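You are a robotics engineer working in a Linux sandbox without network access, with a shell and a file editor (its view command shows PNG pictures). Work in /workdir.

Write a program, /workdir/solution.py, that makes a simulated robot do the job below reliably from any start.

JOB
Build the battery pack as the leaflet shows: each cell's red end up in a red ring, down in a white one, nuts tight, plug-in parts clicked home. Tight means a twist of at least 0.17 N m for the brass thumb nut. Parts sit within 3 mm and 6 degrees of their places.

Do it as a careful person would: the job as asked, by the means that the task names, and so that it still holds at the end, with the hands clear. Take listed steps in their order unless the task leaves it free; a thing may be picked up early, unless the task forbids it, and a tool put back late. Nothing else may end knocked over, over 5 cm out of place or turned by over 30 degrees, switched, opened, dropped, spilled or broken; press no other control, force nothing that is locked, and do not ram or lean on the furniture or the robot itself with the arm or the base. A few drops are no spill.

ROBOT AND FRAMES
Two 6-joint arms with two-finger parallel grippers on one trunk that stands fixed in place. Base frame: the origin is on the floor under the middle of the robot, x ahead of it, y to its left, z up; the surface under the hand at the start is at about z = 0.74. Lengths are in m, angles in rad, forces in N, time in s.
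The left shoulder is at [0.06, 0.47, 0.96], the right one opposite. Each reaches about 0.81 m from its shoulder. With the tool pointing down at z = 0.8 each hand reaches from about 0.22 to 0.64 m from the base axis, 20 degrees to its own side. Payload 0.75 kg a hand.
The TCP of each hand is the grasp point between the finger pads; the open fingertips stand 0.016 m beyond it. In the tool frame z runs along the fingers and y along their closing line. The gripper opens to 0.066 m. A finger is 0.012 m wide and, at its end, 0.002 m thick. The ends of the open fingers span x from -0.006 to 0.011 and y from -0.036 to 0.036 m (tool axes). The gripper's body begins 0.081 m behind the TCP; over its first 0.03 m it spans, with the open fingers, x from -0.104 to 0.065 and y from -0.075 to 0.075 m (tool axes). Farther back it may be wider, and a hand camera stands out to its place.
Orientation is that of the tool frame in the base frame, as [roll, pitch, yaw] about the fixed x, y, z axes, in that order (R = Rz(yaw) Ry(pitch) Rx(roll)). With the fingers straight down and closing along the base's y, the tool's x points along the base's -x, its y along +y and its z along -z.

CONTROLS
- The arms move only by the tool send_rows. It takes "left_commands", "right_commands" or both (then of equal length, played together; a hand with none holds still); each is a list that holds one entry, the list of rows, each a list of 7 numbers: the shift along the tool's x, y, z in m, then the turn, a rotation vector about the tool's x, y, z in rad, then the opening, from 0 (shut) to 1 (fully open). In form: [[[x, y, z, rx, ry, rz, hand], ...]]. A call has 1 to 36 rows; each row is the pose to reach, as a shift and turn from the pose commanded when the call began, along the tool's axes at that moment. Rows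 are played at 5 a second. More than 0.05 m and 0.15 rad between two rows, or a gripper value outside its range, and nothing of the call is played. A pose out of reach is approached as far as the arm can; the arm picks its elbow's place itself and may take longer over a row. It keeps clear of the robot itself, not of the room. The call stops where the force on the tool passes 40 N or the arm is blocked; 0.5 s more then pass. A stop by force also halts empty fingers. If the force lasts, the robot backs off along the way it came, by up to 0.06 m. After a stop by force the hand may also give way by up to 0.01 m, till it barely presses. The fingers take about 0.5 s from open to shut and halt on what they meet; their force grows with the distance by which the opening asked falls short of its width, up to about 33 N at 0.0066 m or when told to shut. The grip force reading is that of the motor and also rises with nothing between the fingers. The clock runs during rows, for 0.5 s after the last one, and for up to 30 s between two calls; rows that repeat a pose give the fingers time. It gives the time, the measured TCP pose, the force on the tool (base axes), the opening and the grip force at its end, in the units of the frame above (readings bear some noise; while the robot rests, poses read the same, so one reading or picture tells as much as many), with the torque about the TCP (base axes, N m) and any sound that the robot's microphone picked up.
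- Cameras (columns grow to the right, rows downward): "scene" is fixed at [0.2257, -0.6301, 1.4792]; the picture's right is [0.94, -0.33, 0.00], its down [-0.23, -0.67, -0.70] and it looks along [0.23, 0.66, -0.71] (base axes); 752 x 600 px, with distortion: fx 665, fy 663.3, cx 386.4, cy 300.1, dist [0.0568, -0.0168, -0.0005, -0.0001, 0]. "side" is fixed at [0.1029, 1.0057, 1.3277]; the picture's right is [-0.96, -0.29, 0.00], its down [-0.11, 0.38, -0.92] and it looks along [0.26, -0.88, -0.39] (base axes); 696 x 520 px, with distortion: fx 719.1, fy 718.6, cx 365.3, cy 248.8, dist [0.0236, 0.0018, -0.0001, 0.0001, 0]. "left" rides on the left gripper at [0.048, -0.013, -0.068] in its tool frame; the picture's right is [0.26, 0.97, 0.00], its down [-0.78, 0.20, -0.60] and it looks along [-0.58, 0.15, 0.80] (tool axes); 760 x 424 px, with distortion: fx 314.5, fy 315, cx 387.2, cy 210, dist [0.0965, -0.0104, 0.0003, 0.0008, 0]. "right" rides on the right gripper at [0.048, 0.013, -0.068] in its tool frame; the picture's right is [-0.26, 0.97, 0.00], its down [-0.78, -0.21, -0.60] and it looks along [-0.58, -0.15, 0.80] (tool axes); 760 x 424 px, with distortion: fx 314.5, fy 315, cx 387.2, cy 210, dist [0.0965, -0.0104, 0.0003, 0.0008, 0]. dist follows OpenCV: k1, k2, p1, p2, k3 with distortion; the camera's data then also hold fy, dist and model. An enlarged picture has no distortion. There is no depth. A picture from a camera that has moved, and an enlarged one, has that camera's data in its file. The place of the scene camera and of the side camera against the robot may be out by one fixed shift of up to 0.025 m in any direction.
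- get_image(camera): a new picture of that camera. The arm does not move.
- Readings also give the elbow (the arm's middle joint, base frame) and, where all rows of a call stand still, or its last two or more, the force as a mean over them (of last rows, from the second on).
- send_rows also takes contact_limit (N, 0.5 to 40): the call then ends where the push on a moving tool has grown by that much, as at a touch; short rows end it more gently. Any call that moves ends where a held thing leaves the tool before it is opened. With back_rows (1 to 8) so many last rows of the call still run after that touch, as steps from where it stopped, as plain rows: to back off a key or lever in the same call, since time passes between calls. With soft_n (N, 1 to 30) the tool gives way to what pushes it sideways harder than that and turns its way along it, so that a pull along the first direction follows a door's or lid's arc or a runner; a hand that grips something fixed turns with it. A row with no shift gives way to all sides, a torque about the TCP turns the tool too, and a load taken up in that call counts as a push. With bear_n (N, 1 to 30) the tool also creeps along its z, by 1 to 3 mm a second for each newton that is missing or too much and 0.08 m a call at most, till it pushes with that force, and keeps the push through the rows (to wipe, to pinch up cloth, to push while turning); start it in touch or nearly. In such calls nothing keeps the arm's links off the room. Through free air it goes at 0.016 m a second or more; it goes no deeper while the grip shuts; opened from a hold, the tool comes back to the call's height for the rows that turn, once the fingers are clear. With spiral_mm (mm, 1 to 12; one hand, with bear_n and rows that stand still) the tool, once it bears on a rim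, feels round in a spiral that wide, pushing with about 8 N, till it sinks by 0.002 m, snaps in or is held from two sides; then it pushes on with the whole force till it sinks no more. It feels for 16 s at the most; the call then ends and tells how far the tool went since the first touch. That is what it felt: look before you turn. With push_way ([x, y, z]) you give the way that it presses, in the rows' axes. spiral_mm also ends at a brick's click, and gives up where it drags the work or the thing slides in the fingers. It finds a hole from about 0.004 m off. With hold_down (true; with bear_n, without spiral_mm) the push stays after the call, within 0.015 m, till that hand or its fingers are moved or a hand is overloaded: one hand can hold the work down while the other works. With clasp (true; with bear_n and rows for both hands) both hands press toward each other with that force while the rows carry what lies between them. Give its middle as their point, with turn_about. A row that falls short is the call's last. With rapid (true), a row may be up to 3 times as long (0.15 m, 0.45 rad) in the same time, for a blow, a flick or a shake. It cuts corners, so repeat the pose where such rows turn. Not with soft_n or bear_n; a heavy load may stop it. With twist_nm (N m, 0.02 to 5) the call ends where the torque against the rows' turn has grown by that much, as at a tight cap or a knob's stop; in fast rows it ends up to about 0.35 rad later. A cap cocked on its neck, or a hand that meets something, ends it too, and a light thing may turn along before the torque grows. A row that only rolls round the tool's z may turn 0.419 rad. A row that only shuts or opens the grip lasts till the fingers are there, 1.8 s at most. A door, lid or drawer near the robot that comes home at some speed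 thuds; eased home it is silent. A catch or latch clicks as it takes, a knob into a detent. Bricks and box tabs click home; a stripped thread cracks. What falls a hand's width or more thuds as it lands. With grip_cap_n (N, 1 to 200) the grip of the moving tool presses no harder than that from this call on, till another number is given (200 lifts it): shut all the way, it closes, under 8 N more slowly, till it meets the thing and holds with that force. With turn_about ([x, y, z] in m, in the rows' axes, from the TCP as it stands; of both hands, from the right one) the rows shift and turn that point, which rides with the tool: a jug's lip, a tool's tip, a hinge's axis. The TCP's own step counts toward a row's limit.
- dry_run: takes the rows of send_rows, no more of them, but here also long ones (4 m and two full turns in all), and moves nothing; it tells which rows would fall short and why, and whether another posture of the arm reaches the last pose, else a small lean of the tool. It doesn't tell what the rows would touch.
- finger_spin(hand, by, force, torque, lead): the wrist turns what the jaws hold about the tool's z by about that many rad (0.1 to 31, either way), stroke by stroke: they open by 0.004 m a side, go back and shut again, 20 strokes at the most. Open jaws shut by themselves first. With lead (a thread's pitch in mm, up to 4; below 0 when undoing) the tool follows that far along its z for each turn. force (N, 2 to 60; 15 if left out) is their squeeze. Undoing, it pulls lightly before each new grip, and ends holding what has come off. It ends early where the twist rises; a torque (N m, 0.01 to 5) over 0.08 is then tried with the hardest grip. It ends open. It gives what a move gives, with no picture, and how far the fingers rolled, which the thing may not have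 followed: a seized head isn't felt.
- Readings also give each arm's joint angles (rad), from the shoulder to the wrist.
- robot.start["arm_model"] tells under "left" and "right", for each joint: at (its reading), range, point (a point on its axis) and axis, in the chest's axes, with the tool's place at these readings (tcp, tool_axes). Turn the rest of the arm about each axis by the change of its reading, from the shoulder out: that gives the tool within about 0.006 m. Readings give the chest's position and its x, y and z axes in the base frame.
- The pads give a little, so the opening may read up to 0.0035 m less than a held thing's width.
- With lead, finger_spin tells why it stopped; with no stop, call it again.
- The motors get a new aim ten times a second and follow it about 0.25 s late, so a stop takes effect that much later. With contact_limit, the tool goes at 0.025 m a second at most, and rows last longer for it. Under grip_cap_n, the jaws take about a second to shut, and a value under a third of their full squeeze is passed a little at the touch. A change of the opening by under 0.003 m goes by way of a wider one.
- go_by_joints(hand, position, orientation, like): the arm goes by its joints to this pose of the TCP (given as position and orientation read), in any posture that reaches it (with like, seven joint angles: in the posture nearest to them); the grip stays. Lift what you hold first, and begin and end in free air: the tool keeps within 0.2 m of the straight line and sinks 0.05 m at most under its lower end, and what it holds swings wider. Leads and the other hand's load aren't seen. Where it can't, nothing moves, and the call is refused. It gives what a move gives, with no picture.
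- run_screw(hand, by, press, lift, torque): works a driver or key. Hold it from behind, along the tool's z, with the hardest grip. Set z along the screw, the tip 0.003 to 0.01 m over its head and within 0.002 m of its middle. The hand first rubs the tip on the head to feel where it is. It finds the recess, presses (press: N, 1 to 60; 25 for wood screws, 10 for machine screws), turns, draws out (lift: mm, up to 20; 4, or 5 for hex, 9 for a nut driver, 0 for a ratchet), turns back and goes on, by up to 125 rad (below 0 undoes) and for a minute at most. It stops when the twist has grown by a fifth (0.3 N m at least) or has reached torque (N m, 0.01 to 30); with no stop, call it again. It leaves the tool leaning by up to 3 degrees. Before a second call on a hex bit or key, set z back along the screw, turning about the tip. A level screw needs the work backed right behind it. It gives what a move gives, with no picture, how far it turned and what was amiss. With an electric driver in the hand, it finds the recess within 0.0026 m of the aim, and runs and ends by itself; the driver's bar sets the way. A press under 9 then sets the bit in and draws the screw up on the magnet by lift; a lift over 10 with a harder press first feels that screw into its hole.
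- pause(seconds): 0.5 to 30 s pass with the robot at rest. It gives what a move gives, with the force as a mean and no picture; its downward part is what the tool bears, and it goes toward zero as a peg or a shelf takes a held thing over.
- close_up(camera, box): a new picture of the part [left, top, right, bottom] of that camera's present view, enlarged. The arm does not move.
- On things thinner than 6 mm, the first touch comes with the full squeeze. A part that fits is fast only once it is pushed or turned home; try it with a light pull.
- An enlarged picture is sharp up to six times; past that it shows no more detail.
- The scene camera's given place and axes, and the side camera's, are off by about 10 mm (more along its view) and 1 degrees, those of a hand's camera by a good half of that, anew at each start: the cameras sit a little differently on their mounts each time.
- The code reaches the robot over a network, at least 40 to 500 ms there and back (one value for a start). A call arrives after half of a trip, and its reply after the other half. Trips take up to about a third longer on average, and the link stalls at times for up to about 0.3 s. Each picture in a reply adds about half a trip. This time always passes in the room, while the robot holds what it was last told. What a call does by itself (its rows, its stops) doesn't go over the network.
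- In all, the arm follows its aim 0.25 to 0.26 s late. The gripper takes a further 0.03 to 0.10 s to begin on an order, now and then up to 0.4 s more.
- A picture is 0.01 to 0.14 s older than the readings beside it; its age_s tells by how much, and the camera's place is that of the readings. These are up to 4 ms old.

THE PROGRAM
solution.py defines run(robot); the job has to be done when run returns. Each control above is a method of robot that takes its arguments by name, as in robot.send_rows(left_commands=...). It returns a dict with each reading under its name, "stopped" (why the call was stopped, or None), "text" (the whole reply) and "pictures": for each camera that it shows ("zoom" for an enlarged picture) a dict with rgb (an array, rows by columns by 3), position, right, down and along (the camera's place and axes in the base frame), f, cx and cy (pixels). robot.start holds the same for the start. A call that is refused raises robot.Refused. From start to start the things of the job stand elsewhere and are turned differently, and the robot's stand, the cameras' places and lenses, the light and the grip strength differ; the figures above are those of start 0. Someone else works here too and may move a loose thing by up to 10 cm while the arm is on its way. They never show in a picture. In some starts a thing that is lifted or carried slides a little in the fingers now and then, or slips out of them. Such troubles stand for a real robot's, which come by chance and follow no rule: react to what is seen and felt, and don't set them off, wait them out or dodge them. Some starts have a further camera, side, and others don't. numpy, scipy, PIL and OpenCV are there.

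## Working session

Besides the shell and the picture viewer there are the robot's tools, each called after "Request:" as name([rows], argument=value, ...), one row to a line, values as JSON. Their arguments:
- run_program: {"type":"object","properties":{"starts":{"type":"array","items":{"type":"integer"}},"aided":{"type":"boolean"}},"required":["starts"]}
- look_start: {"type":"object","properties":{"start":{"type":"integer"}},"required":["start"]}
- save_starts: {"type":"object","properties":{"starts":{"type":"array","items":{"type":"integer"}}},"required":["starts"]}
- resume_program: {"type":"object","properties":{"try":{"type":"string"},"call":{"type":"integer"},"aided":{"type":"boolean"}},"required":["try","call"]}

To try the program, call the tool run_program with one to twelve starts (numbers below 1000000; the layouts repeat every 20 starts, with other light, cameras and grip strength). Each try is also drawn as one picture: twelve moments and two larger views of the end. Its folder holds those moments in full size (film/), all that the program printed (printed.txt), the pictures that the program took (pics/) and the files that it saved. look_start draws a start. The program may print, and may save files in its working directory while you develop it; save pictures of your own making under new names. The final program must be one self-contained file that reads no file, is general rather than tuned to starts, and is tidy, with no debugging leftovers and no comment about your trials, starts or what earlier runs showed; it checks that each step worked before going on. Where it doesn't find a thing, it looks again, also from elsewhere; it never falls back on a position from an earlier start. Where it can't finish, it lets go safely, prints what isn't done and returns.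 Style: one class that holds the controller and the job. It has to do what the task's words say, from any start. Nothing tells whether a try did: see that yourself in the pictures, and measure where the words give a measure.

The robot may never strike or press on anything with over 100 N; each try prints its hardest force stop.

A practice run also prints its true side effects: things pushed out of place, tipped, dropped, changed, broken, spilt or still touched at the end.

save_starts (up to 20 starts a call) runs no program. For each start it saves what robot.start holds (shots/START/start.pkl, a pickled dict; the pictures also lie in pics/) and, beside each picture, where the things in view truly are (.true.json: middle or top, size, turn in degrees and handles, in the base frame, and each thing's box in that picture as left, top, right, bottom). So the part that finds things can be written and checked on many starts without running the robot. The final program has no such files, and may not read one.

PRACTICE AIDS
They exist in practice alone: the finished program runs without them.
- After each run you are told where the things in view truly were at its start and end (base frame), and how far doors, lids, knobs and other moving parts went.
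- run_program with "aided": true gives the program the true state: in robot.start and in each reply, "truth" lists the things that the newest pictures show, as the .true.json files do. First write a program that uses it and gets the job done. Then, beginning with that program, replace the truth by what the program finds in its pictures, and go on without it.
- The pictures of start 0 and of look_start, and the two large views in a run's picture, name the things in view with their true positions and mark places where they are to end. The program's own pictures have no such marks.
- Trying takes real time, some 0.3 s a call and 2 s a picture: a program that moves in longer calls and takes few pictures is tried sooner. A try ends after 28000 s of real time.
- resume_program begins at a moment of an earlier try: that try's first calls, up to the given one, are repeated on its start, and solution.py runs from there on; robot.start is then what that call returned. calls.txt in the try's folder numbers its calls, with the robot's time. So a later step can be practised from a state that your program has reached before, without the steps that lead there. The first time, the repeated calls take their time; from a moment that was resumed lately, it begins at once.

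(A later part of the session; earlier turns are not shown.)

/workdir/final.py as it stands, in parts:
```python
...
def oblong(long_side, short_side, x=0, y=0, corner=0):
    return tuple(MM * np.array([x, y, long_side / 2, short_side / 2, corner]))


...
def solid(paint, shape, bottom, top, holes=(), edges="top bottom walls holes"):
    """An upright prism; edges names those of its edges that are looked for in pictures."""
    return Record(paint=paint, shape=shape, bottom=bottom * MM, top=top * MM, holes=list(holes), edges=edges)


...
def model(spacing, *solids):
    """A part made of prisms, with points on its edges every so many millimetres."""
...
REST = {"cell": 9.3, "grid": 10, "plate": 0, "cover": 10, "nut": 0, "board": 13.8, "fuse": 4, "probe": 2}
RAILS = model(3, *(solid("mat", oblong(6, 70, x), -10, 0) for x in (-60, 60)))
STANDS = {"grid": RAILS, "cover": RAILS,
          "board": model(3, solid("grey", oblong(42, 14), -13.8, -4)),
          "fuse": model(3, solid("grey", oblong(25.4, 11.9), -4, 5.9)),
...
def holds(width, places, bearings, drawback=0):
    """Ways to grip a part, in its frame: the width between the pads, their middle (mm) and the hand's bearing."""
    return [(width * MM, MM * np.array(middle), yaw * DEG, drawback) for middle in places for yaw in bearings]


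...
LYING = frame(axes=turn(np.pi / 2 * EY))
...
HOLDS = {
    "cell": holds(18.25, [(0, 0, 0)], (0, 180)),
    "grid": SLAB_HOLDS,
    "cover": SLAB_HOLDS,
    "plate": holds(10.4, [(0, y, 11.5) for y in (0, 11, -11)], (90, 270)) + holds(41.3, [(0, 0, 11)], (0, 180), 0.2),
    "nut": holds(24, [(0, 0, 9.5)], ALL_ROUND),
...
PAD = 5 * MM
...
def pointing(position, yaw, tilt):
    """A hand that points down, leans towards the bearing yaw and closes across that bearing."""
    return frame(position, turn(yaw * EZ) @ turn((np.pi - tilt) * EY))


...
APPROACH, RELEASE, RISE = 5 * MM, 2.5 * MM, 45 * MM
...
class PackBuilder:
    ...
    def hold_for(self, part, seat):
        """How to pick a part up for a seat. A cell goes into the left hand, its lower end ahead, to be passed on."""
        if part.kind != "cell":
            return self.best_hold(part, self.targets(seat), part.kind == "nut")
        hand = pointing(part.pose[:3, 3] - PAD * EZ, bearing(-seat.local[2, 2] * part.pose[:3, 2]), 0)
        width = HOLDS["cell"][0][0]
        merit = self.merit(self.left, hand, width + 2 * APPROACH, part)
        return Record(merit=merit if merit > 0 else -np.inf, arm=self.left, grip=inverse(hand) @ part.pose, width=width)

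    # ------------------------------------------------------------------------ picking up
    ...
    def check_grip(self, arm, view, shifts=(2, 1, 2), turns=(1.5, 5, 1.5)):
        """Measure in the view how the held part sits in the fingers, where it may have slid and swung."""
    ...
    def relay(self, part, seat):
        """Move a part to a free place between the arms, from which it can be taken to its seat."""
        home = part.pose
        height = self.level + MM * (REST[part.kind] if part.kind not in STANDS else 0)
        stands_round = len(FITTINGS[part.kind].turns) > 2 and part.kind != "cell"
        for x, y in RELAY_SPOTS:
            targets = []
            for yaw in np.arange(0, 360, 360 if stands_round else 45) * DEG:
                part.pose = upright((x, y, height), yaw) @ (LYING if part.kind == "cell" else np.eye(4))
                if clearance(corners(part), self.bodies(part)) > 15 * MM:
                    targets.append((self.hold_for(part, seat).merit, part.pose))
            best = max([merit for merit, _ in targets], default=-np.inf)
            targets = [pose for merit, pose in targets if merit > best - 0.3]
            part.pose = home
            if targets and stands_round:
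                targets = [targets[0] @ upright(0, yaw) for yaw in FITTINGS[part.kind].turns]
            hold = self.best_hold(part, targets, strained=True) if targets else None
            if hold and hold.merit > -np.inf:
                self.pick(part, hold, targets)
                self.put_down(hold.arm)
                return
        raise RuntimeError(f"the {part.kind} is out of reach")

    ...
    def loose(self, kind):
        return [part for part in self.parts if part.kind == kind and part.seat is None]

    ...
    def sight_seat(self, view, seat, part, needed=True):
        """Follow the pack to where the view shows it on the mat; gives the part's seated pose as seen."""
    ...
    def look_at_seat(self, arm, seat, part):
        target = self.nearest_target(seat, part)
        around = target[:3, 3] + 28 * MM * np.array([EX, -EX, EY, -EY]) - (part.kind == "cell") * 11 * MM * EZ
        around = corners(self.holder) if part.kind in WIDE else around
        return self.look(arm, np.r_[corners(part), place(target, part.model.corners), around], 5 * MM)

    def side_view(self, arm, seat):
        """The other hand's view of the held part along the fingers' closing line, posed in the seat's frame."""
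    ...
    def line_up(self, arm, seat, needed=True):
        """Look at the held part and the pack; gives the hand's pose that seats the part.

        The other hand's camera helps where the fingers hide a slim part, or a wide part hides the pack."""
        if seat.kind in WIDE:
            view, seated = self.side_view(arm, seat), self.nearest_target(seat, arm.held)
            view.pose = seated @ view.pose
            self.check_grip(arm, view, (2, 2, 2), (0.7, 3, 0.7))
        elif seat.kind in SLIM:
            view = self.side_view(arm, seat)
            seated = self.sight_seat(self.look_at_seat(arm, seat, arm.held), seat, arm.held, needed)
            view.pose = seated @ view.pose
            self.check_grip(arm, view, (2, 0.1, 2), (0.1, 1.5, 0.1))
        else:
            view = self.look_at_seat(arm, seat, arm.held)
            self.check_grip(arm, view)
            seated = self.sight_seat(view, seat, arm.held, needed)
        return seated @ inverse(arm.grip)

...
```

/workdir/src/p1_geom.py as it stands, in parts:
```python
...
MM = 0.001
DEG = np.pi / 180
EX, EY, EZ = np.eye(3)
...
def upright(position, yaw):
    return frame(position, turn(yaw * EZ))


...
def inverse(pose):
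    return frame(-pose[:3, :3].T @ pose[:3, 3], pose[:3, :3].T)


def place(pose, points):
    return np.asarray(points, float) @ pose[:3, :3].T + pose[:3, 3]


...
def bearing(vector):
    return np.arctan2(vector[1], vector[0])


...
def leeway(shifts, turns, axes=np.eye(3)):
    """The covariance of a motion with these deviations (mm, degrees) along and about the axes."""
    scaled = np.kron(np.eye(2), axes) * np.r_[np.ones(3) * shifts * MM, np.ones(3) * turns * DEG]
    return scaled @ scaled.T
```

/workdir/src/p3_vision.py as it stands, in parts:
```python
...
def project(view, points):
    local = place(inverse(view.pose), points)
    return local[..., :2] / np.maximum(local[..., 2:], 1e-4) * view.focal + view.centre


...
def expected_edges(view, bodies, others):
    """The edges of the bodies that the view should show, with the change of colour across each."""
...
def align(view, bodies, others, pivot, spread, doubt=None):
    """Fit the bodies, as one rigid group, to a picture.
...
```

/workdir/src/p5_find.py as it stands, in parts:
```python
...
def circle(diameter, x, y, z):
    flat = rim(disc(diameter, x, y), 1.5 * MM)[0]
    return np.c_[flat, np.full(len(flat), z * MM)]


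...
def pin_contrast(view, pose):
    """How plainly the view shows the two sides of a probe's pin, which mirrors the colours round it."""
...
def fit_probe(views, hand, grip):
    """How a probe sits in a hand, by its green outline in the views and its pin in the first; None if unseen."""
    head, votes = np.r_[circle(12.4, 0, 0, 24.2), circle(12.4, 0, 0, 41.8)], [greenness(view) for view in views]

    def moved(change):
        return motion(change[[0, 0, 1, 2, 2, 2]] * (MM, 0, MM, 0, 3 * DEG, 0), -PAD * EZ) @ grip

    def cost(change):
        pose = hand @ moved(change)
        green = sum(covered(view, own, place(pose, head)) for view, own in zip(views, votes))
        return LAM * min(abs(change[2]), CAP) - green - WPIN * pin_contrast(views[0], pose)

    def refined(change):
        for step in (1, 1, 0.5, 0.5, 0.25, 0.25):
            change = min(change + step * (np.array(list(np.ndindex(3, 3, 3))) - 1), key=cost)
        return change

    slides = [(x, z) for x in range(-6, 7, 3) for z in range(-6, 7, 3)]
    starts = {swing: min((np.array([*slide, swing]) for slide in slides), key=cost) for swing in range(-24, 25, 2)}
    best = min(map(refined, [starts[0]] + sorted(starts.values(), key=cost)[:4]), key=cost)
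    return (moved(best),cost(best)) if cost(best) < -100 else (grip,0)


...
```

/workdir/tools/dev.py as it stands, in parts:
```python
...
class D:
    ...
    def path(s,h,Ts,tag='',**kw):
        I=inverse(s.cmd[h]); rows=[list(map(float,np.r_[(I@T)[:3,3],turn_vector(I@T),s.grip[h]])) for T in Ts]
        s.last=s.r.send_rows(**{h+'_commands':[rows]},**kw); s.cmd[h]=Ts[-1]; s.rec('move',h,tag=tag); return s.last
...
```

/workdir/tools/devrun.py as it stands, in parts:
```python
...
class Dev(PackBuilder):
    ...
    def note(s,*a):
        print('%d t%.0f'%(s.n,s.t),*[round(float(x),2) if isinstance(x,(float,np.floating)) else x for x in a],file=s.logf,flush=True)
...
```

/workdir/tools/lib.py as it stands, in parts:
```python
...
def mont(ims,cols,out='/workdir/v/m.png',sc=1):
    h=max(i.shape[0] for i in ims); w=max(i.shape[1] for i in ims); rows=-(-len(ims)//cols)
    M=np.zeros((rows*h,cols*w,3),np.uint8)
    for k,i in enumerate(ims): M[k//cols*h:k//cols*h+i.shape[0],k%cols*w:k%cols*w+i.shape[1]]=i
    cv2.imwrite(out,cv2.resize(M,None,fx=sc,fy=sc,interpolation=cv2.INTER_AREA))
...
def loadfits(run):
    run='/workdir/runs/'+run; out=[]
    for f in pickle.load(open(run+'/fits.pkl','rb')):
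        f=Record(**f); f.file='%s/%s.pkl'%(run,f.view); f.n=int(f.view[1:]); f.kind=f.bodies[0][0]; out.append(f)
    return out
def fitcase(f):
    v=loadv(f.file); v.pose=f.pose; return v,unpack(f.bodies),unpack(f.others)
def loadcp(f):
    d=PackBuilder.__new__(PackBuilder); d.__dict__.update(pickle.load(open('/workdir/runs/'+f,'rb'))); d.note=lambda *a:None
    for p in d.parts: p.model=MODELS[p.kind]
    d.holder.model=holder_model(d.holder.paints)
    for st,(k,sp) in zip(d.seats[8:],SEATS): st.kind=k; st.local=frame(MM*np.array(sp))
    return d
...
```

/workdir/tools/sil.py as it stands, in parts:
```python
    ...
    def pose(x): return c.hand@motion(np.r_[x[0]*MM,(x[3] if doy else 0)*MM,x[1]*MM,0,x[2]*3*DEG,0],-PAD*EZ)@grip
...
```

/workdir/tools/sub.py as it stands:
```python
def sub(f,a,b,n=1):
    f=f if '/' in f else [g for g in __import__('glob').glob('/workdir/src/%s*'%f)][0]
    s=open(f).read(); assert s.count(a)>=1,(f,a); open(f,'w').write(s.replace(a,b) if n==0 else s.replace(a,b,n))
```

```bash
cd /workdir; cat src/p4_arm.py; cat tools/probetest.py; cat tools/lib.py | head -60; cat tools/wrapper_keep.py; ls; ls runs 2>/dev/null | tail -30
```

```text
# ---------------------------------------------------------------------------- arms and hands
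# An arm's six angles are the waist's bearing, the dips of shoulder and elbow, the forearm's roll, the
# wrist's dip and its roll. A hand's frame has the tool's axes and lies midway between the fingertips.

FLANGE = np.array([[0, 0, 1], [0, 1, 0], [-1, 0, 0]], float)
TIPS = frame(MM * np.array([3, 0, 16]))
SPAN = 66 * MM
PAD = 5 * MM
ERROR_SIZES = np.r_[DEG * np.array([2, 2, 2, 3, 3, 5]), [8 * MM] * 3, [1.5 * DEG] * 3, [2 * MM] * 3, [0.6 * DEG] * 3]


def pointing(position, yaw, tilt):
    """A hand that points down, leans towards the bearing yaw and closes across that bearing."""
    return frame(position, turn(yaw * EZ) @ turn((np.pi - tilt) * EY))


def cell_hold(tilt):
    """The hand's pose, in the frame of a standing cell, that holds it by its upper end."""
    return pointing(23 * MM * EZ, 0, tilt) @ frame(PAD * EZ)


def make_chain(description, chest):
    """An arm's shoulder, link lengths and joint limits, from the robot's description of it."""
    at, limits, points, axes = (np.array(description[key], float)[[0, 1, 3, 4, 5, 6]]
                                for key in ("at", "range", "point", "axis"))
    tool = frame(description["tcp"], squared(description["tool_axes"]))
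    chain = Record(shoulder=place(chest, points[1]), limits=None,
                   links=length(np.diff([points[1], points[2], points[4], tool[:3, 3]], axis=0)))
    angles = joint_angles(chain, chest @ tool)
    signs = np.sign([axis @ turn_vector(forward(chain, angles + nudge) @ inverse(forward(chain, angles)))
                     for axis, nudge in zip(axes @ chest[:3, :3].T, 0.01 * np.eye(6))])
    chain.limits = np.sort(angles + signs * (limits.T - at), axis=0)
    return chain


def forward(chain, angles):
    upper = turn(angles[0] * EZ) @ turn(angles[1] * EY)
    fore = upper @ turn(angles[2] * EY)
    hand = fore @ turn(angles[3] * EX) @ turn(angles[4] * EY) @ turn(angles[5] * EX)
    return frame(chain.shoulder + chain.links @ [upper[:, 0], fore[:, 0], hand[:, 0]], hand @ FLANGE)


def joint_angles(chain, tool):
    """The angles, elbow up, that bring the tool to this pose or as near as the stretched arm gets."""
    upper, fore, hand = chain.links
    wrist = tool[:3, 3] - hand * tool[:3, 2] - chain.shoulder
    bend = np.arccos(np.clip((wrist @ wrist - upper ** 2 - fore ** 2) / (2 * upper * fore), -1, 1))
    dip = np.arctan2(-wrist[2], length(wrist[:2])) - np.arctan2(fore * np.sin(bend), upper + fore * np.cos(bend))
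    rest = (turn(bearing(wrist) * EZ) @ turn((dip + bend) * EY)).T @ tool[:3, :3] @ FLANGE.T
    return np.array([bearing(wrist), dip, bend, np.arctan2(rest[1, 0], -rest[2, 0]),
                     np.arccos(np.clip(rest[0, 0], -1, 1)), np.arctan2(rest[0, 1], rest[0, 2])])


def ease(chain, angles):
    """How far (rad) the angles keep from the joints' limits, a stretched elbow and a straight wrist."""
    return min((angles - chain.limits[0]).min(), (chain.limits[1] - angles).min(),
               angles[2] - 0.3, angles[4] - 0.35, 1.9 - abs(angles[3]))


def error_frames(chain, errors):
    """The displacements of an arm's foot and of its hand that are part of its eighteen errors."""
    return motion(errors[6:12], chain.shoulder), motion(errors[12:], np.zeros(3)) @ TIPS


def hand_pose(chain, errors, angles):
    foot, hand = error_frames(chain, errors)
    return foot @ forward(chain, angles + errors[:6]) @ hand


def hand_angles(chain, errors, pose):
    foot, hand = error_frames(chain, errors)
    return joint_angles(chain, inverse(foot) @ pose @ inverse(hand)) - errors[:6]


def box_points(low, high, spacing):
    """Points on the faces of a box."""
    grid = np.stack(np.meshgrid(*(np.linspace(a, b, 2 + int((b - a) / spacing)) for a, b in zip(low, high))), -1)
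    grid = grid.reshape(-1, 3)
    return grid[((grid == low) | (grid == high)).any(1)]


# One finger in mm, with y counted outwards from its pad.
FINGER = np.concatenate([box_points((-5 + 0.362 * z, -0.1 * z, z), (5 - 0.2 * z, 2.2 - 0.44 * z, z), 3 - 0.15 * z)
                         for z in (0, -2, -4, -7, -10, -14, -18, -23, -30, -38, -48, -60)])
KNUCKLE = np.array([(15.9 + 10.5 * np.cos(angle), y, -69.6 + 10.5 * np.sin(angle))
                    for angle in np.arange(12) * np.pi / 6 for y in (6, 29.5)])
FINGER_EDGES = (((4.96, 0.07, 0), (-4.96, 0.07, 0), (0, 0, -16), 6),
                ((-4.96, 0.07, 0), (-23.06, 5.1, -50), (0, 3, -16), 20),
                ((4.96, 2.2, 0), (10.96, 15.4, -30), (0, 0, -16), 14))
PALM = model(8, solid("black", oblong(169, 150, -22.5), -127, -97, edges=""),
             solid("black", oblong(37, 60, 43.5), -97, -78, edges=""))


def on_finger(points, side, width):
    return (MM * np.array(points, float) + width / 2 * EY) * (1, side, 1)


def hand_points(width):
    fingers = [on_finger(points, side, width) for points in (FINGER, KNUCKLE) for side in (1, -1)]
    return np.concatenate([PALM.corners] + fingers)
exec(open('/workdir/tools/lib.py').read())
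cv2.setNumThreads(1)
d=loadcp('040_start54/cp_seat15.pkl'); pack=d.pack(); seat=d.seats[-1]; seated=d.targets(seat)[0]
if not os.path.exists('/workdir/v/probeset.pkl'):
    S=pickle.load(open('/workdir/v/probeset0.pkl','rb'))+pickle.load(open('/workdir/v/probeset1.pkl','rb')); keep=[]
    for c in S:
        if min(c['shares'])<0.3: continue
        for k in ('side','own'):
            v=c[k]; v.colour=cv2.GaussianBlur(v.rgb.astype(np.float32)@OPPONENT.T,(0,0),0.8)
            r=align(v,pack,[],seated[:3,3],leeway(2,1)); v.pose=inverse(r.change)@v.pose
            if k=='own': c['hand']=inverse(r.change)@c['hand']
            del v.colour
        keep.append(c)
    pickle.dump(keep,open('/workdir/v/probeset.pkl','wb'))
S=[Record(**c) for c in pickle.load(open('/workdir/v/probeset.pkl','rb'))]
for c in S:
    for v in (c.side,c.own): v.colour=cv2.GaussianBlur(v.rgb.astype(np.float32)@OPPONENT.T,(0,0),0.8)
for c in S: c.side.name=c.own.name='v'
def nominal(c,tilt=21*DEG): return inverse(pointing(MM*np.array([0,0,37]),0,tilt)@frame(PAD*EZ))
def lean(c,pose):
    g=inverse(c.hand)@pose; return np.arctan2(g[0,2],-g[2,2])/DEG
def crop(v,part,h=130):
    im=overlay(v,[part],pack); m=project(v,place(part.pose,[0,0,0.02])[None])[0]; r=int(0.04*v.focal[0]/length(part.pose[:3,3]-v.pose[:3,3]))
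    im=cv2.warpAffine(im,np.array([[h/r,0,h-m[0]*h/r],[0,h/r,h-m[1]*h/r]]),(2*h,2*h),flags=cv2.INTER_LINEAR); return im
import pickle,json,glob,sys,time,os
PARTS=sorted(glob.glob('/workdir/src/p[0-9]*.py'))
exec(compile(''.join(open(f).read()+'\n' for f in PARTS),'all','exec'))
np.set_printoptions(precision=2,suppress=True,linewidth=200)
def rd(r,h): return frame(r[h+'_position'],Rotation.from_euler('xyz',r[h+'_orientation']).as_matrix())
def overlay(v,bodies,others=(),sc=1,reach=3):
    e=expected_edges(v,bodies,others); im=cv2.resize(v.rgb[:,:,::-1].copy(),None,fx=sc,fy=sc,interpolation=cv2.INTER_CUBIC)
    if len(e.points):
        s,w=find_edges(v,e,reach)
        for p,a,b in zip(e.pixels,s,w):
            cv2.circle(im,tuple((((p+.5)*sc-.5)*16).astype(int)),12,(0,255,0) if b>0 and abs(a)<1 else (0,255,255) if b>0 else (255,0,255),-1,cv2.LINE_AA,4)
    return im
def mont(ims,cols,out='/workdir/v/m.png',sc=1):
    h=max(i.shape[0] for i in ims); w=max(i.shape[1] for i in ims); rows=-(-len(ims)//cols)
    M=np.zeros((rows*h,cols*w,3),np.uint8)
    for k,i in enumerate(ims): M[k//cols*h:k//cols*h+i.shape[0],k%cols*w:k%cols*w+i.shape[1]]=i
    cv2.imwrite(out,cv2.resize(M,None,fx=sc,fy=sc,interpolation=cv2.INTER_AREA))
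U6=np.r_[[MM]*3,[DEG]*3]
def loadv(f):
    d=pickle.load(open(f,'rb')); rgb=np.ascontiguousarray(cv2.imdecode(d['png'],1)[:,:,::-1])
    v=Record(**d); v.rgb=rgb; v.usable=cv2.imdecode(d['usable'],0); v.colour=cv2.GaussianBlur(rgb.astype(np.float32)@OPPONENT.T,(0,0),0.8)
    v.bodies=[Record(kind=k,pose=p,aim=a,model=holder_model(pt) if k=='holder' else STANDS[k[:-6]] if k.endswith('stand') else MODELS[k]) for k,p,a,pt in d['bodies']]
    return v
def label(im,t):
    im=np.ascontiguousarray(im); cv2.putText(im,t,(5,22),0,0.7,(0,255,255),2); return im
def plot(series,out='/workdir/v/m.png',w=1400,h=150):
    ims=[]
    for name,*ys in series:
        im=np.full((h,w,3),255,np.uint8); lo=min(np.min(y) for y in ys); hi=max(np.max(y) for y in ys)+1e-9
        f=lambda y:np.c_[60+np.arange(len(y))*(w-70)/len(y),h-8-(np.array(y)-lo)/(hi-lo)*(h-16)].astype(np.int32)
        if lo<0<hi: cv2.line(im,(60,f([0])[0,1]),(w,f([0])[0,1]),(200,200,200))
        for y,c in zip(ys,[(200,0,0),(0,0,220),(0,150,0),(0,0,0)]):
            cv2.polylines(im,[f(y)],False,c,1,cv2.LINE_AA)
            for p in f(y): cv2.circle(im,tuple(map(int,p)),2,c,-1)
        for t,yy in(('%.1f'%hi,14),(name,h//2),('%.1f'%lo,h-4)): cv2.putText(im,t,(2,yy),0,.45,(0,0,0))
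        im[-1]=0; ims.append(im)
    cv2.imwrite(out,np.vstack(ims))
def unpack(bs): return [Record(kind=k,pose=p,paints=pt,model=holder_model(pt) if k=='holder' else STANDS[k[:-6]] if k.endswith('stand') else MODELS[k]) for k,p,pt in bs]
def loadfits(run):
    run='/workdir/runs/'+run; out=[]
    for f in pickle.load(open(run+'/fits.pkl','rb')):
        f=Record(**f); f.file='%s/%s.pkl'%(run,f.view); f.n=int(f.view[1:]); f.kind=f.bodies[0][0]; out.append(f)
    return out
def fitcase(f):
    v=loadv(f.file); v.pose=f.pose; return v,unpack(f.bodies),unpack(f.others)
def loadcp(f):
    d=PackBuilder.__new__(PackBuilder); d.__dict__.update(pickle.load(open('/workdir/runs/'+f,'rb'))); d.note=lambda *a:None
    for p in d.parts: p.model=MODELS[p.kind]
    d.holder.model=holder_model(d.holder.paints)
    for st,(k,sp) in zip(d.seats[8:],SEATS): st.kind=k; st.local=frame(MM*np.array(sp))
    return d
_loadv=loadv
def loadv(f):
    v=_loadv(f); run=os.path.dirname(f); n=int(os.path.basename(f)[1:5])
    if bytes(v.png[:4].ravel())[1:4]!=b'PNG':
        for k in sorted(range(n-2,n+12),key=lambda k:abs(k-n)):
            g='%s/pics/%03d_zoom.png'%(run,k)
            if os.path.exists(g):
                im=cv2.imread(g)[:,:,::-1]
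                if im.shape==v.rgb.shape and np.abs(im.astype(int)-v.rgb).mean()<6:
exec(open('/workdir/tools/devrun.py').read())
def run(robot): dev(robot,lambda d:d.build())
final.py
final_040.py
old
pics
runs
shots
solution.py
src
src_032
src_039
src_040
start0
tools
v
041_start44
041_start45
041_start46
041_start47
041_start48
041_start49
042_start64
042_start65
042_start66
042_start67
042_start68
042_start69
042_start70
042_start71
042_start72
042_start73
042_start74
042_start75
043_start180
043_start281
043_start382
043_start483
043_start5084
043_start6085
043_start7086
043_start76
043_start77
043_start78
043_start79
043_start8087
```

View /workdir/v/m2.png

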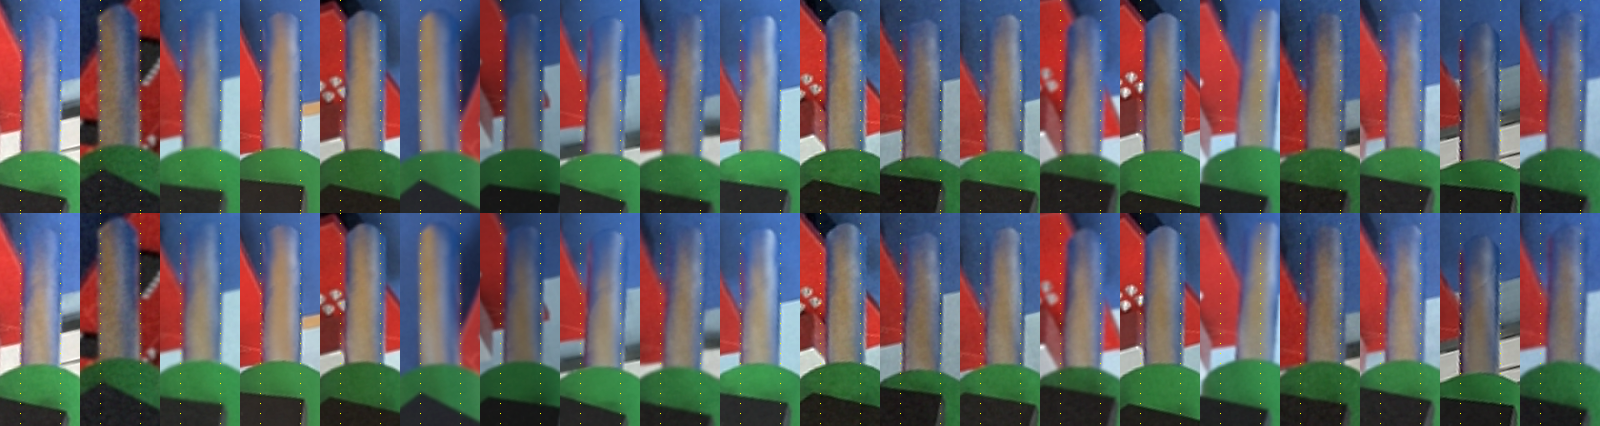

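```bash
cd /workdir; cat tools/sub.py; cat > tools/t.py <<'EOF'
exec(open('/workdir/tools/sub.py').read())
sub('p5','''"""How a probe sits in a hand, by its green outline in the views and its pin in the first; None if unseen."""''',
 '''"""How a probe has slid and swung in a hand, by its green head in the views and its pin in the first of them."""''')
sub('p5','return LAM * min(abs(change[2]), CAP) - green - WPIN * pin_contrast(views[0], pose)','return 4 * min(abs(change[2]), 5) - green - 12 * pin_contrast(views[0], pose)')
sub('p5','return (moved(best),cost(best)) if cost(best) < -100 else (grip,0)','return moved(best) if cost(best) < -100 else grip')
sub('p7','''            view = self.side_view(arm, seat)
            seated = self.sight_seat(self.look_at_seat(arm, seat, arm.held), seat, arm.held, needed)
            view.pose = seated @ view.pose
            self.check_grip(arm, view, (2, 0.1, 2), (0.1, 1.5, 0.1))
''','''            view, own = self.side_view(arm, seat), self.look_at_seat(arm, seat, arm.held)
            seated = self.sight_seat(own, seat, arm.held, needed)
            view.pose = seated @ view.pose
            if seat.kind == "probe":
                arm.grip = fit_probe([view, own], arm.pose, arm.grip)
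                arm.held.pose = arm.pose @ arm.grip
                self.note("grip", arm.grip[:3, 3] / MM, arm.grip[:3, 2] / DEG)
            else:
                self.check_grip(arm, view, (2, 0.1, 2), (0.1, 1.5, 0.1))
''')
EOF
python3 tools/t.py; cat runs/043_start483/printed.txt | head -30; cat runs/043_start382/printed.txt | head -20; cat tools/pics.py; ls runs/043_start483/pics | wc -l
```

```text
def sub(f,a,b,n=1):
    f=f if '/' in f else [g for g in __import__('glob').glob('/workdir/src/%s*'%f)][0]
    s=open(f).read(); assert s.count(a)>=1,(f,a); open(f,'w').write(s.replace(a,b) if n==0 else s.replace(a,b,n))
Trouble: the cell slipped from the fingers.
Trouble: the fingers missed the cell.
Trouble: the fingers missed the cell.
Trouble: the fingers missed the cell.
Trouble: the fingers missed the cell.
Trouble: the fingers missed the cell.
Trouble: the fingers missed the cell.
Trouble: the fingers missed the cell.
Stopped because the fingers missed the cell.
Not done: cell not set in, grid not set in, plate not set in, plate not set in, cover not set in, nut not set in, nut not set in, board not set in, fuse not set in, probe not set in
Trouble: the nut is not where it was.
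Trouble: the nut is out of reach.
Trouble: the nut is out of reach.
Trouble: the nut is out of reach.
Trouble: the nut is out of reach.
Trouble: the nut is out of reach.
Trouble: the nut is out of reach.
Trouble: the nut is out of reach.
Stopped because the nut is out of reach.
Not done: nut not set in, nut not set in, board not set in, fuse not set in, probe not set in
import glob,os,cv2,sys,numpy as np
# pics.py cols width run/N ... or run/A-B
num=lambda f:int(os.path.basename(f).split('_')[0])
cols,W=int(sys.argv[1]),int(sys.argv[2]); H=int(W*0.6); tiles=[]
for a in sys.argv[3:]:
    r,n=a.split('/'); lo,_,hi=n.partition('-'); hi=hi or lo
    for f in sorted(glob.glob(f'/workdir/runs/{r}/pics/*.png'),key=num):
        if int(lo)<=num(f)<=int(hi):
            im=cv2.imread(f); h,w=im.shape[:2]; k=min(W/w,H/h); im=cv2.resize(im,None,fx=k,fy=k,interpolation=cv2.INTER_AREA)
            t=np.zeros((H,W,3),np.uint8); t[:im.shape[0],:im.shape[1]]=im[:H,:W]
            cv2.putText(t,r[4:]+' '+os.path.basename(f)[:-4],(4,16),0,0.5,(0,255,255),1); tiles.append(t)
while len(tiles)%cols: tiles.append(np.zeros_like(tiles[0]))
cv2.imwrite('/workdir/v/m.png',np.vstack([np.hstack(tiles[i:i+cols]) for i in range(0,len(tiles),cols)])); print(len(tiles))
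194
```

```bash
cd /workdir; ls runs/043_start483/pics | grep png | sort -n | tail -32 | tr '\n' ' '; python3 tools/pics.py 3 520 $(ls runs/043_start483/pics | grep png | sort -n | tail -12 | sed 's/_.*//; s/^0*//; s/^/043_start483\//')
```

```text
376_zoom.png 378_zoom.png 390_zoom.png 399_zoom.png 403_zoom.png 417_zoom.png 419_zoom.png 421_zoom.png 434_zoom.png 436_left.png 438_left.png 439_zoom.png 441_zoom.png 443_zoom.png 452_zoom.png 455_zoom.png 457_zoom.png 467_zoom.png 469_zoom.png 471_zoom.png 481_zoom.png 483_zoom.png 485_zoom.png 495_zoom.png 497_zoom.png 499_zoom.png 510_zoom.png 512_zoom.png 514_zoom.png 524_zoom.png 526_zoom.png 528_zoom.png 12
```

View /workdir/v/m.png

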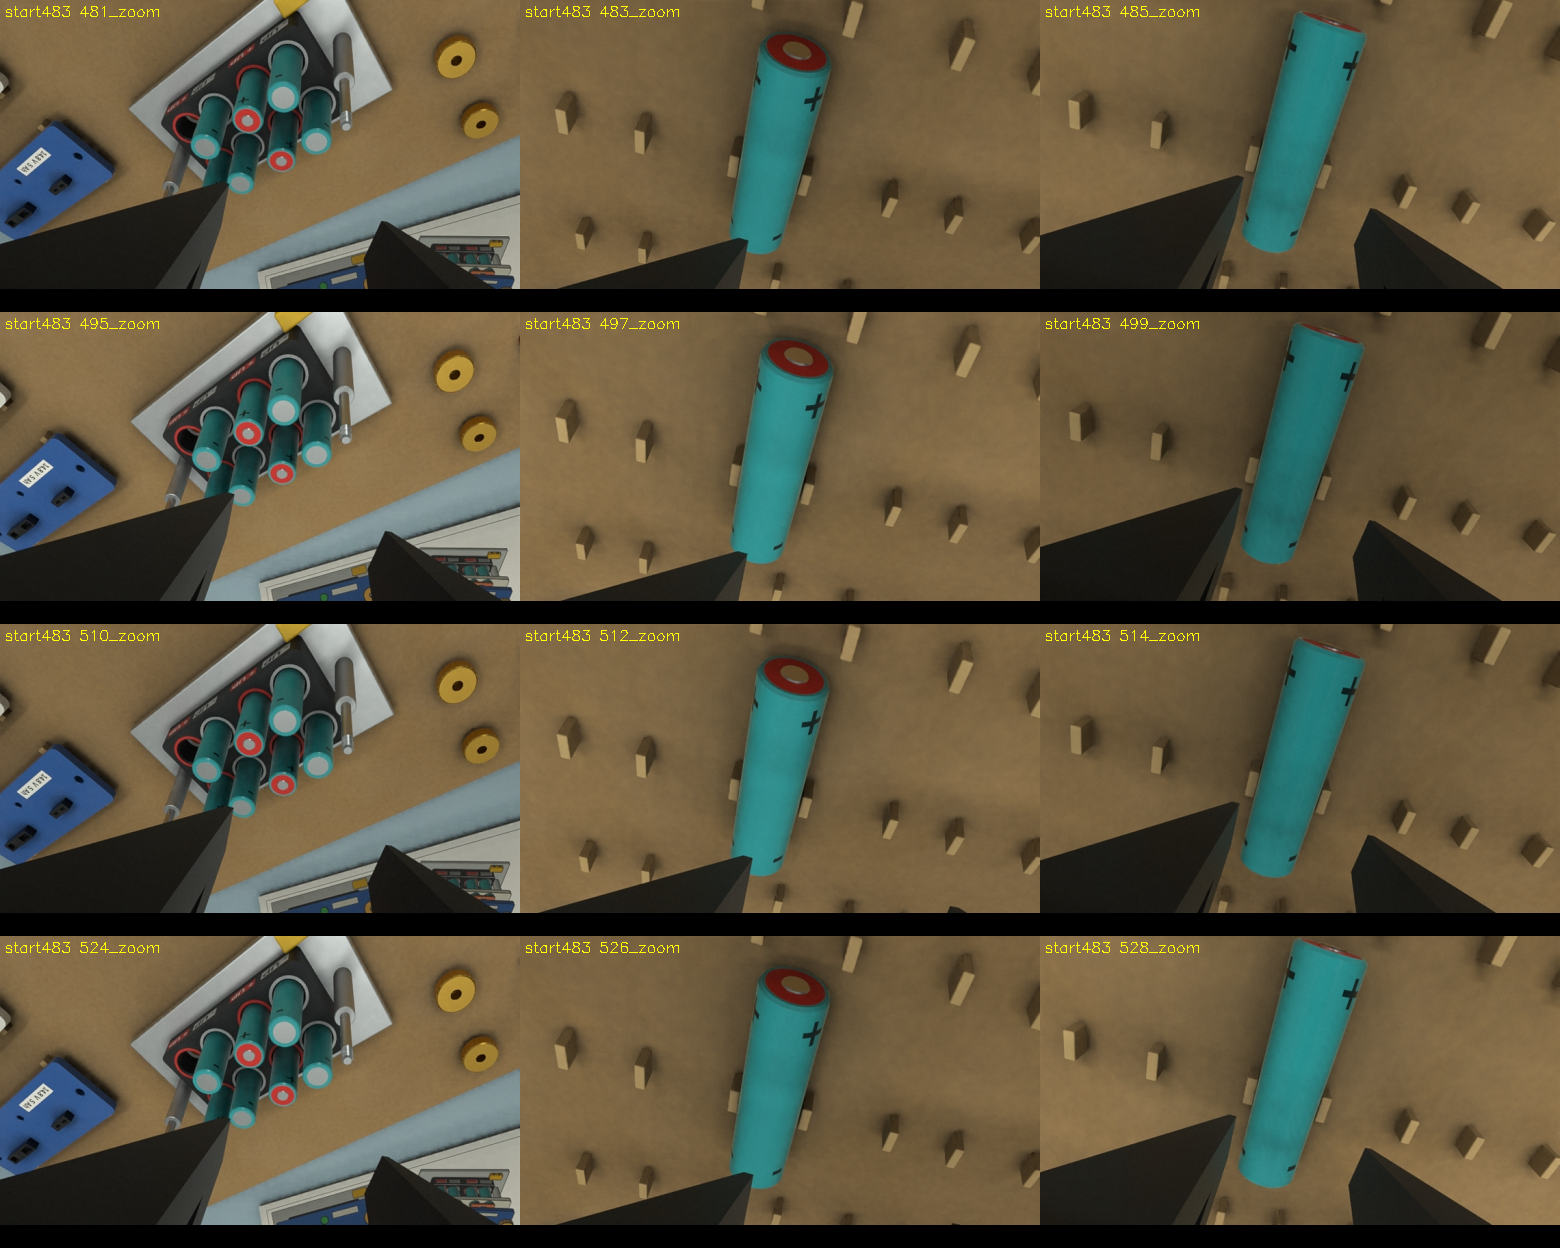

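```bash
cd /workdir; cat > tools/t.py <<'EOF'
exec(open('/workdir/tools/lib.py').read())
F=[f for f in loadfits('040_start54') if f.kind=='cell']
print(len(F), list(vars(F[0])))
ims=[]
n=0
for f in F:
    v,b,o=fitcase(f)
    c=b[0]
    if abs(c.pose[2,2])>0.2 or c.pose[2,3]>0.77: continue
    if v.focal[0]<600: continue
    r=align(v,b,o,c.pose[:3,3],leeway((4,4,1.5),(0.7,0.7,8))); c.pose=r.change@c.pose
    base=upright(c.pose[:3,3],bearing(c.pose[:3,2]))
    m=model(0.7,*(solid("mat",oblong(6,3,x,y),-9.3,-9.3+8) for x in(-20,20) for y in (-11.2,11.2)))
    st=Record(model=m,pose=base)
    e=expected_edges(v,[st],[c]); im=v.rgb[:,:,::-1].copy()
    im=cv2.convertScaleAbs(im,alpha=1.5)
    for p in e.pixels: cv2.circle(im,tuple(int(a) for a in p*16),10,(0,0,255),-1,cv2.LINE_AA,4)
    ims.append(im); n+=1
    if n==4: break
mont(ims,2)
EOF
python3 tools/t.py
```

```text
81 ['view', 'pose', 'bodies', 'others', 'pivot', 'spread', 'doubt', 'result', 'why', 'file', 'n', 'kind']
```

View /workdir/v/m.png

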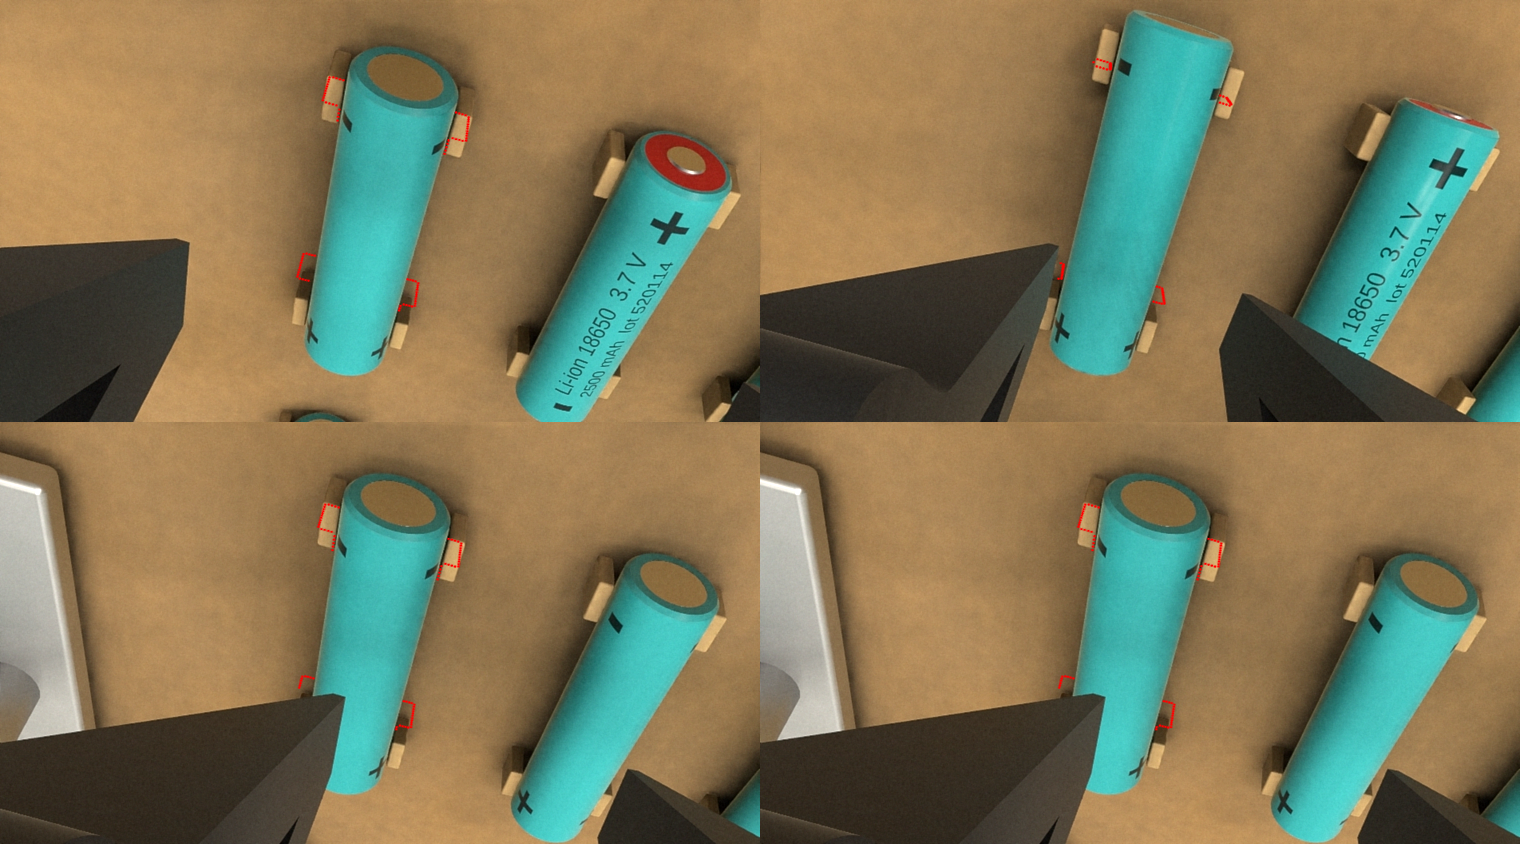

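```bash
cd /workdir; cat > tools/t.py <<'EOF'
exec(open('/workdir/tools/lib.py').read())
F=[f for f in loadfits('040_start54') if f.kind=='cell']
ims=[]
n=0
for f in F:
    v,b,o=fitcase(f)
    c=b[0]
    if abs(c.pose[2,2])>0.2 or c.pose[2,3]>0.77: continue
    if v.focal[0]<600: continue
    r=align(v,b,o,c.pose[:3,3],leeway((4,4,1.5),(0.7,0.7,8))); c.pose=r.change@c.pose
    base=upright(c.pose[:3,3],bearing(c.pose[:3,2]))
    im=cv2.convertScaleAbs(v.rgb[:,:,::-1].copy(),alpha=1.5)
    X,H=24,12
    for x in (-X,X):
        for y in (-11,11):
            for z in (0,H):
                P=place(base,MM*np.array([(x+a,y+b,z-9.3) for a,b in((-4,-1.5),(4,-1.5),(4,1.5),(-4,1.5))]))
                cv2.polylines(im,[np.int32(project(v,P)*16)],True,(0,0,255) if z else (255,0,0),1,cv2.LINE_AA,4)
    ims.append(im); n+=1
    if n==2: break
mont(ims,2)
EOF
python3 tools/t.py
```

```text
(no output)
```

View /workdir/v/m.png

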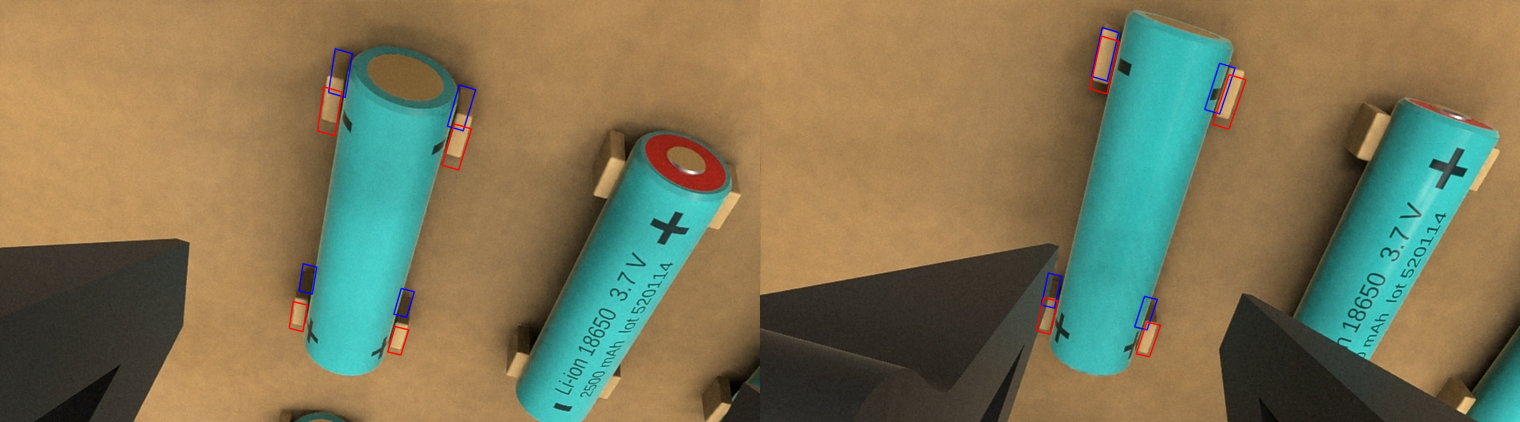

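```bash
cd /workdir; cat > tools/t.py <<'EOF'
exec(open('/workdir/tools/sub.py').read())
sub('p2','''STANDS = {"grid": RAILS, "cover": RAILS,
''','''CHOCKS = model(3, *(solid("mat", oblong(9.5, 3, 4.55, y), z - 5, z + 5) for y in (-11, 11) for z in (-24.5, 24.5)))
STANDS = {"cell": CHOCKS, "grid": RAILS, "cover": RAILS,
''')
sub('p2','''    "cell": holds(18.25, [(0, 0, 0)], (0, 180)),
''','''    "cell": [hold for x in range(-24, 25, 4) for hold in holds(18.25, [(x, 0, 0)], (0, 180), abs(x) / 50)],
''')
sub('p7','''        hand = pointing(part.pose[:3, 3] - PAD * EZ, bearing(-seat.local[2, 2] * part.pose[:3, 2]), 0)
        width = HOLDS["cell"][0][0]
        merit = self.merit(self.left, hand, width + 2 * APPROACH, part)
        return Record(merit=merit if merit > 0 else -np.inf, arm=self.left, grip=inverse(hand) @ part.pose, width=width)
''','''        ahead, best = -seat.local[2, 2] * part.pose[:3, 2], Record(merit=-np.inf)
        for width, (shift, _, _), yaw, drawback in HOLDS["cell"]:
            if shift >= 0 and yaw == 0 and 1 - drawback > best.merit:
                hand = pointing(part.pose[:3, 3] + shift * ahead - PAD * EZ, bearing(ahead), 0)
                merit = self.merit(self.left, hand, width + 2 * APPROACH, part)
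                if merit > max(best.merit + drawback, 0):
                    best = Record(merit=merit - drawback, arm=self.left, grip=inverse(hand) @ part.pose, width=width)
        return best
''')
EOF
python3 tools/t.py; grep -n "REST\[" src/*; ls runs | grep 040; ls runs/043_start382 runs/040_start62 | grep -v '^v0\|^v1' | head -60; cat runs/043_start382/*.txt | grep -i "holder\|nut" | head -30
```

```text
src/p5_find.py:211:            pose = upright(corner + MM * np.r_[middle, REST[kind] - height], yaw)
src/p7_work.py:123:        height = self.level + MM * (REST[part.kind] if part.kind not in STANDS else 0)
040_start46
040_start48
040_start54
040_start55
040_start56
040_start57
040_start58
040_start59
040_start60
040_start61
040_start62
040_start63
runs/040_start62:
all.py
calls.txt
cp_down.pkl
cp_end.pkl
cp_prepared.pkl
cp_seat0.pkl
cp_seat1.pkl
cp_seat10.pkl
cp_seat11.pkl
cp_seat12.pkl
cp_seat13.pkl
cp_seat14.pkl
cp_seat15.pkl
cp_seat16.pkl
cp_seat2.pkl
cp_seat3.pkl
cp_seat4.pkl
cp_seat5.pkl
cp_seat6.pkl
cp_seat7.pkl
cp_seat8.pkl
cp_seat9.pkl
cp_tight.pkl
film
film.png
fits.pkl
log.txt
pics
printed.txt
solution.py
src
trace.pkl

runs/043_start382:
calls.txt
film
film.png
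pics
printed.txt
solution.py
Trouble: the nut is not where it was.
Trouble: the nut is out of reach.
Trouble: the nut is out of reach.
Trouble: the nut is out of reach.
Trouble: the nut is out of reach.
Trouble: the nut is out of reach.
Trouble: the nut is out of reach.
Trouble: the nut is out of reach.
Stopped because the nut is out of reach.
Not done: nut not set in, nut not set in, board not set in, fuse not set in, probe not set in
```

```bash
cd /workdir; cat > tools/t.py <<'EOF'
exec(open('/workdir/tools/sub.py').read())
sub('p7','''        home = part.pose
        height = self.level + MM * (REST[part.kind] if part.kind not in STANDS else 0)
''','''        home, laid = part.pose, LYING if part.kind == "cell" else np.eye(4)
        height = self.level - place(laid, part.model.corners)[:, 2].min()
''')
sub('p7','''part.pose = upright((x, y, height), yaw) @ (LYING if part.kind == "cell" else np.eye(4))''','''part.pose = upright((x, y, height), yaw) @ laid''')
EOF
python3 tools/t.py
cat > tools/t2.py <<'EOF'
exec(open('/workdir/tools/lib.py').read())
for r in sorted(glob.glob('/workdir/runs/040_*')):
    d=loadcp(os.path.basename(r)+'/cp_prepared.pkl')
    print(os.path.basename(r),'holder',d.holder.pose[:2,3]/MM,round(bearing(d.holder.pose[:3,0])/DEG),*[(k,[tuple((p.pose[:2,3]/MM).round().astype(int).tolist()) for p in d.loose(k)]) for k in ('nut','plate','grid','cover','board')])
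d=loadcp('040_start62/cp_prepared.pkl')
print([tuple((p.pose[:2,3]/MM).round().astype(int).tolist()) for p in d.loose('cell')])
EOF
python3 tools/t2.py; python3 tools/pics.py 2 760 $(ls runs/043_start382/pics | grep png | sort -n | tail -2 | sed 's/_.*//; s/^0*//; s/^/043_start382\//'); nproc
```

```text
040_start46 holder [482.65 -34.23] -88 ('nut', [(584, 97), (529, 96)]) ('plate', [(555, 244), (557, 159)]) ('grid', [(349, -260)]) ('cover', [(443, -256)]) ('board', [(556, -312)])
040_start48 holder [497.55 -42.08] -89 ('nut', [(609, 87), (546, 87)]) ('plate', [(574, 234), (575, 149)]) ('grid', [(360, -266)]) ('cover', [(455, -264)]) ('board', [(566, -321)])
040_start54 holder [495.43 -37.18] -89 ('nut', [(605, 94), (542, 93)]) ('plate', [(570, 240), (572, 155)]) ('grid', [(360, -262)]) ('cover', [(456, -260)]) ('board', [(567, -316)])
040_start55 holder [499.75 -49.5 ] -90 ('nut', [(605, 79), (550, 79)]) ('plate', [(580, 226), (580, 141)]) ('grid', [(360, -271)]) ('cover', [(455, -271)]) ('board', [(565, -329)])
040_start56 holder [509.11 -58.62] -91 ('nut', [(560, 69), (622, 69)]) ('plate', [(592, 216), (591, 130)]) ('grid', [(366, -278)]) ('cover', [(461, -280)]) ('board', [(571, -340)])
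040_start57 holder [503.23 -45.6 ] -89 ('nut', [(607, 84), (552, 83)]) ('plate', [(580, 231), (581, 146)]) ('grid', [(365, -269)]) ('cover', [(460, -268)]) ('board', [(572, -326)])
040_start58 holder [515.84 -60.75] -91 ('nut', [(568, 66), (623, 65)]) ('plate', [(601, 213), (599, 128)]) ('grid', [(371, -280)]) ('cover', [(466, -282)]) ('board', [(575, -342)])
040_start59 holder [494.02 -36.65] -89 ('nut', [(597, 94), (541, 93)]) ('plate', [(569, 241), (571, 156)]) ('grid', [(359, -262)]) ('cover', [(453, -260)]) ('board', [(565, -316)])
040_start60 holder [503.75 -43.68] -89 ('nut', [(607, 86), (553, 85)]) ('plate', [(581, 233), (581, 148)]) ('grid', [(366, -267)]) ('cover', [(461, -266)]) ('board', [(572, -323)])
040_start61 holder [508.72 -44.52] -89 ('nut', [(619, 86), (557, 84)]) ('plate', [(585, 232), (586, 147)]) ('grid', [(371, -269)]) ('cover', [(465, -268)]) ('board', [(577, -325)])
040_start62 holder [504.78 -50.97] -90 ('nut', [(611, 77), (555, 77)]) ('plate', [(585, 224), (585, 139)]) ('grid', [(364, -273)]) ('cover', [(460, -273)]) ('board', [(570, -331)])
040_start63 holder [505.97 -39.69] -89 ('nut', [(608, 91), (553, 90)]) ('plate', [(580, 237), (582, 152)]) ('grid', [(369, -264)]) ('cover', [(465, -262)]) ('board', [(576, -319)])
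[(476, 244), (375, 244), (475, 194), (375, 194), (475, 144), (375, 144), (375, 94), (474, 94)]
2
2
```

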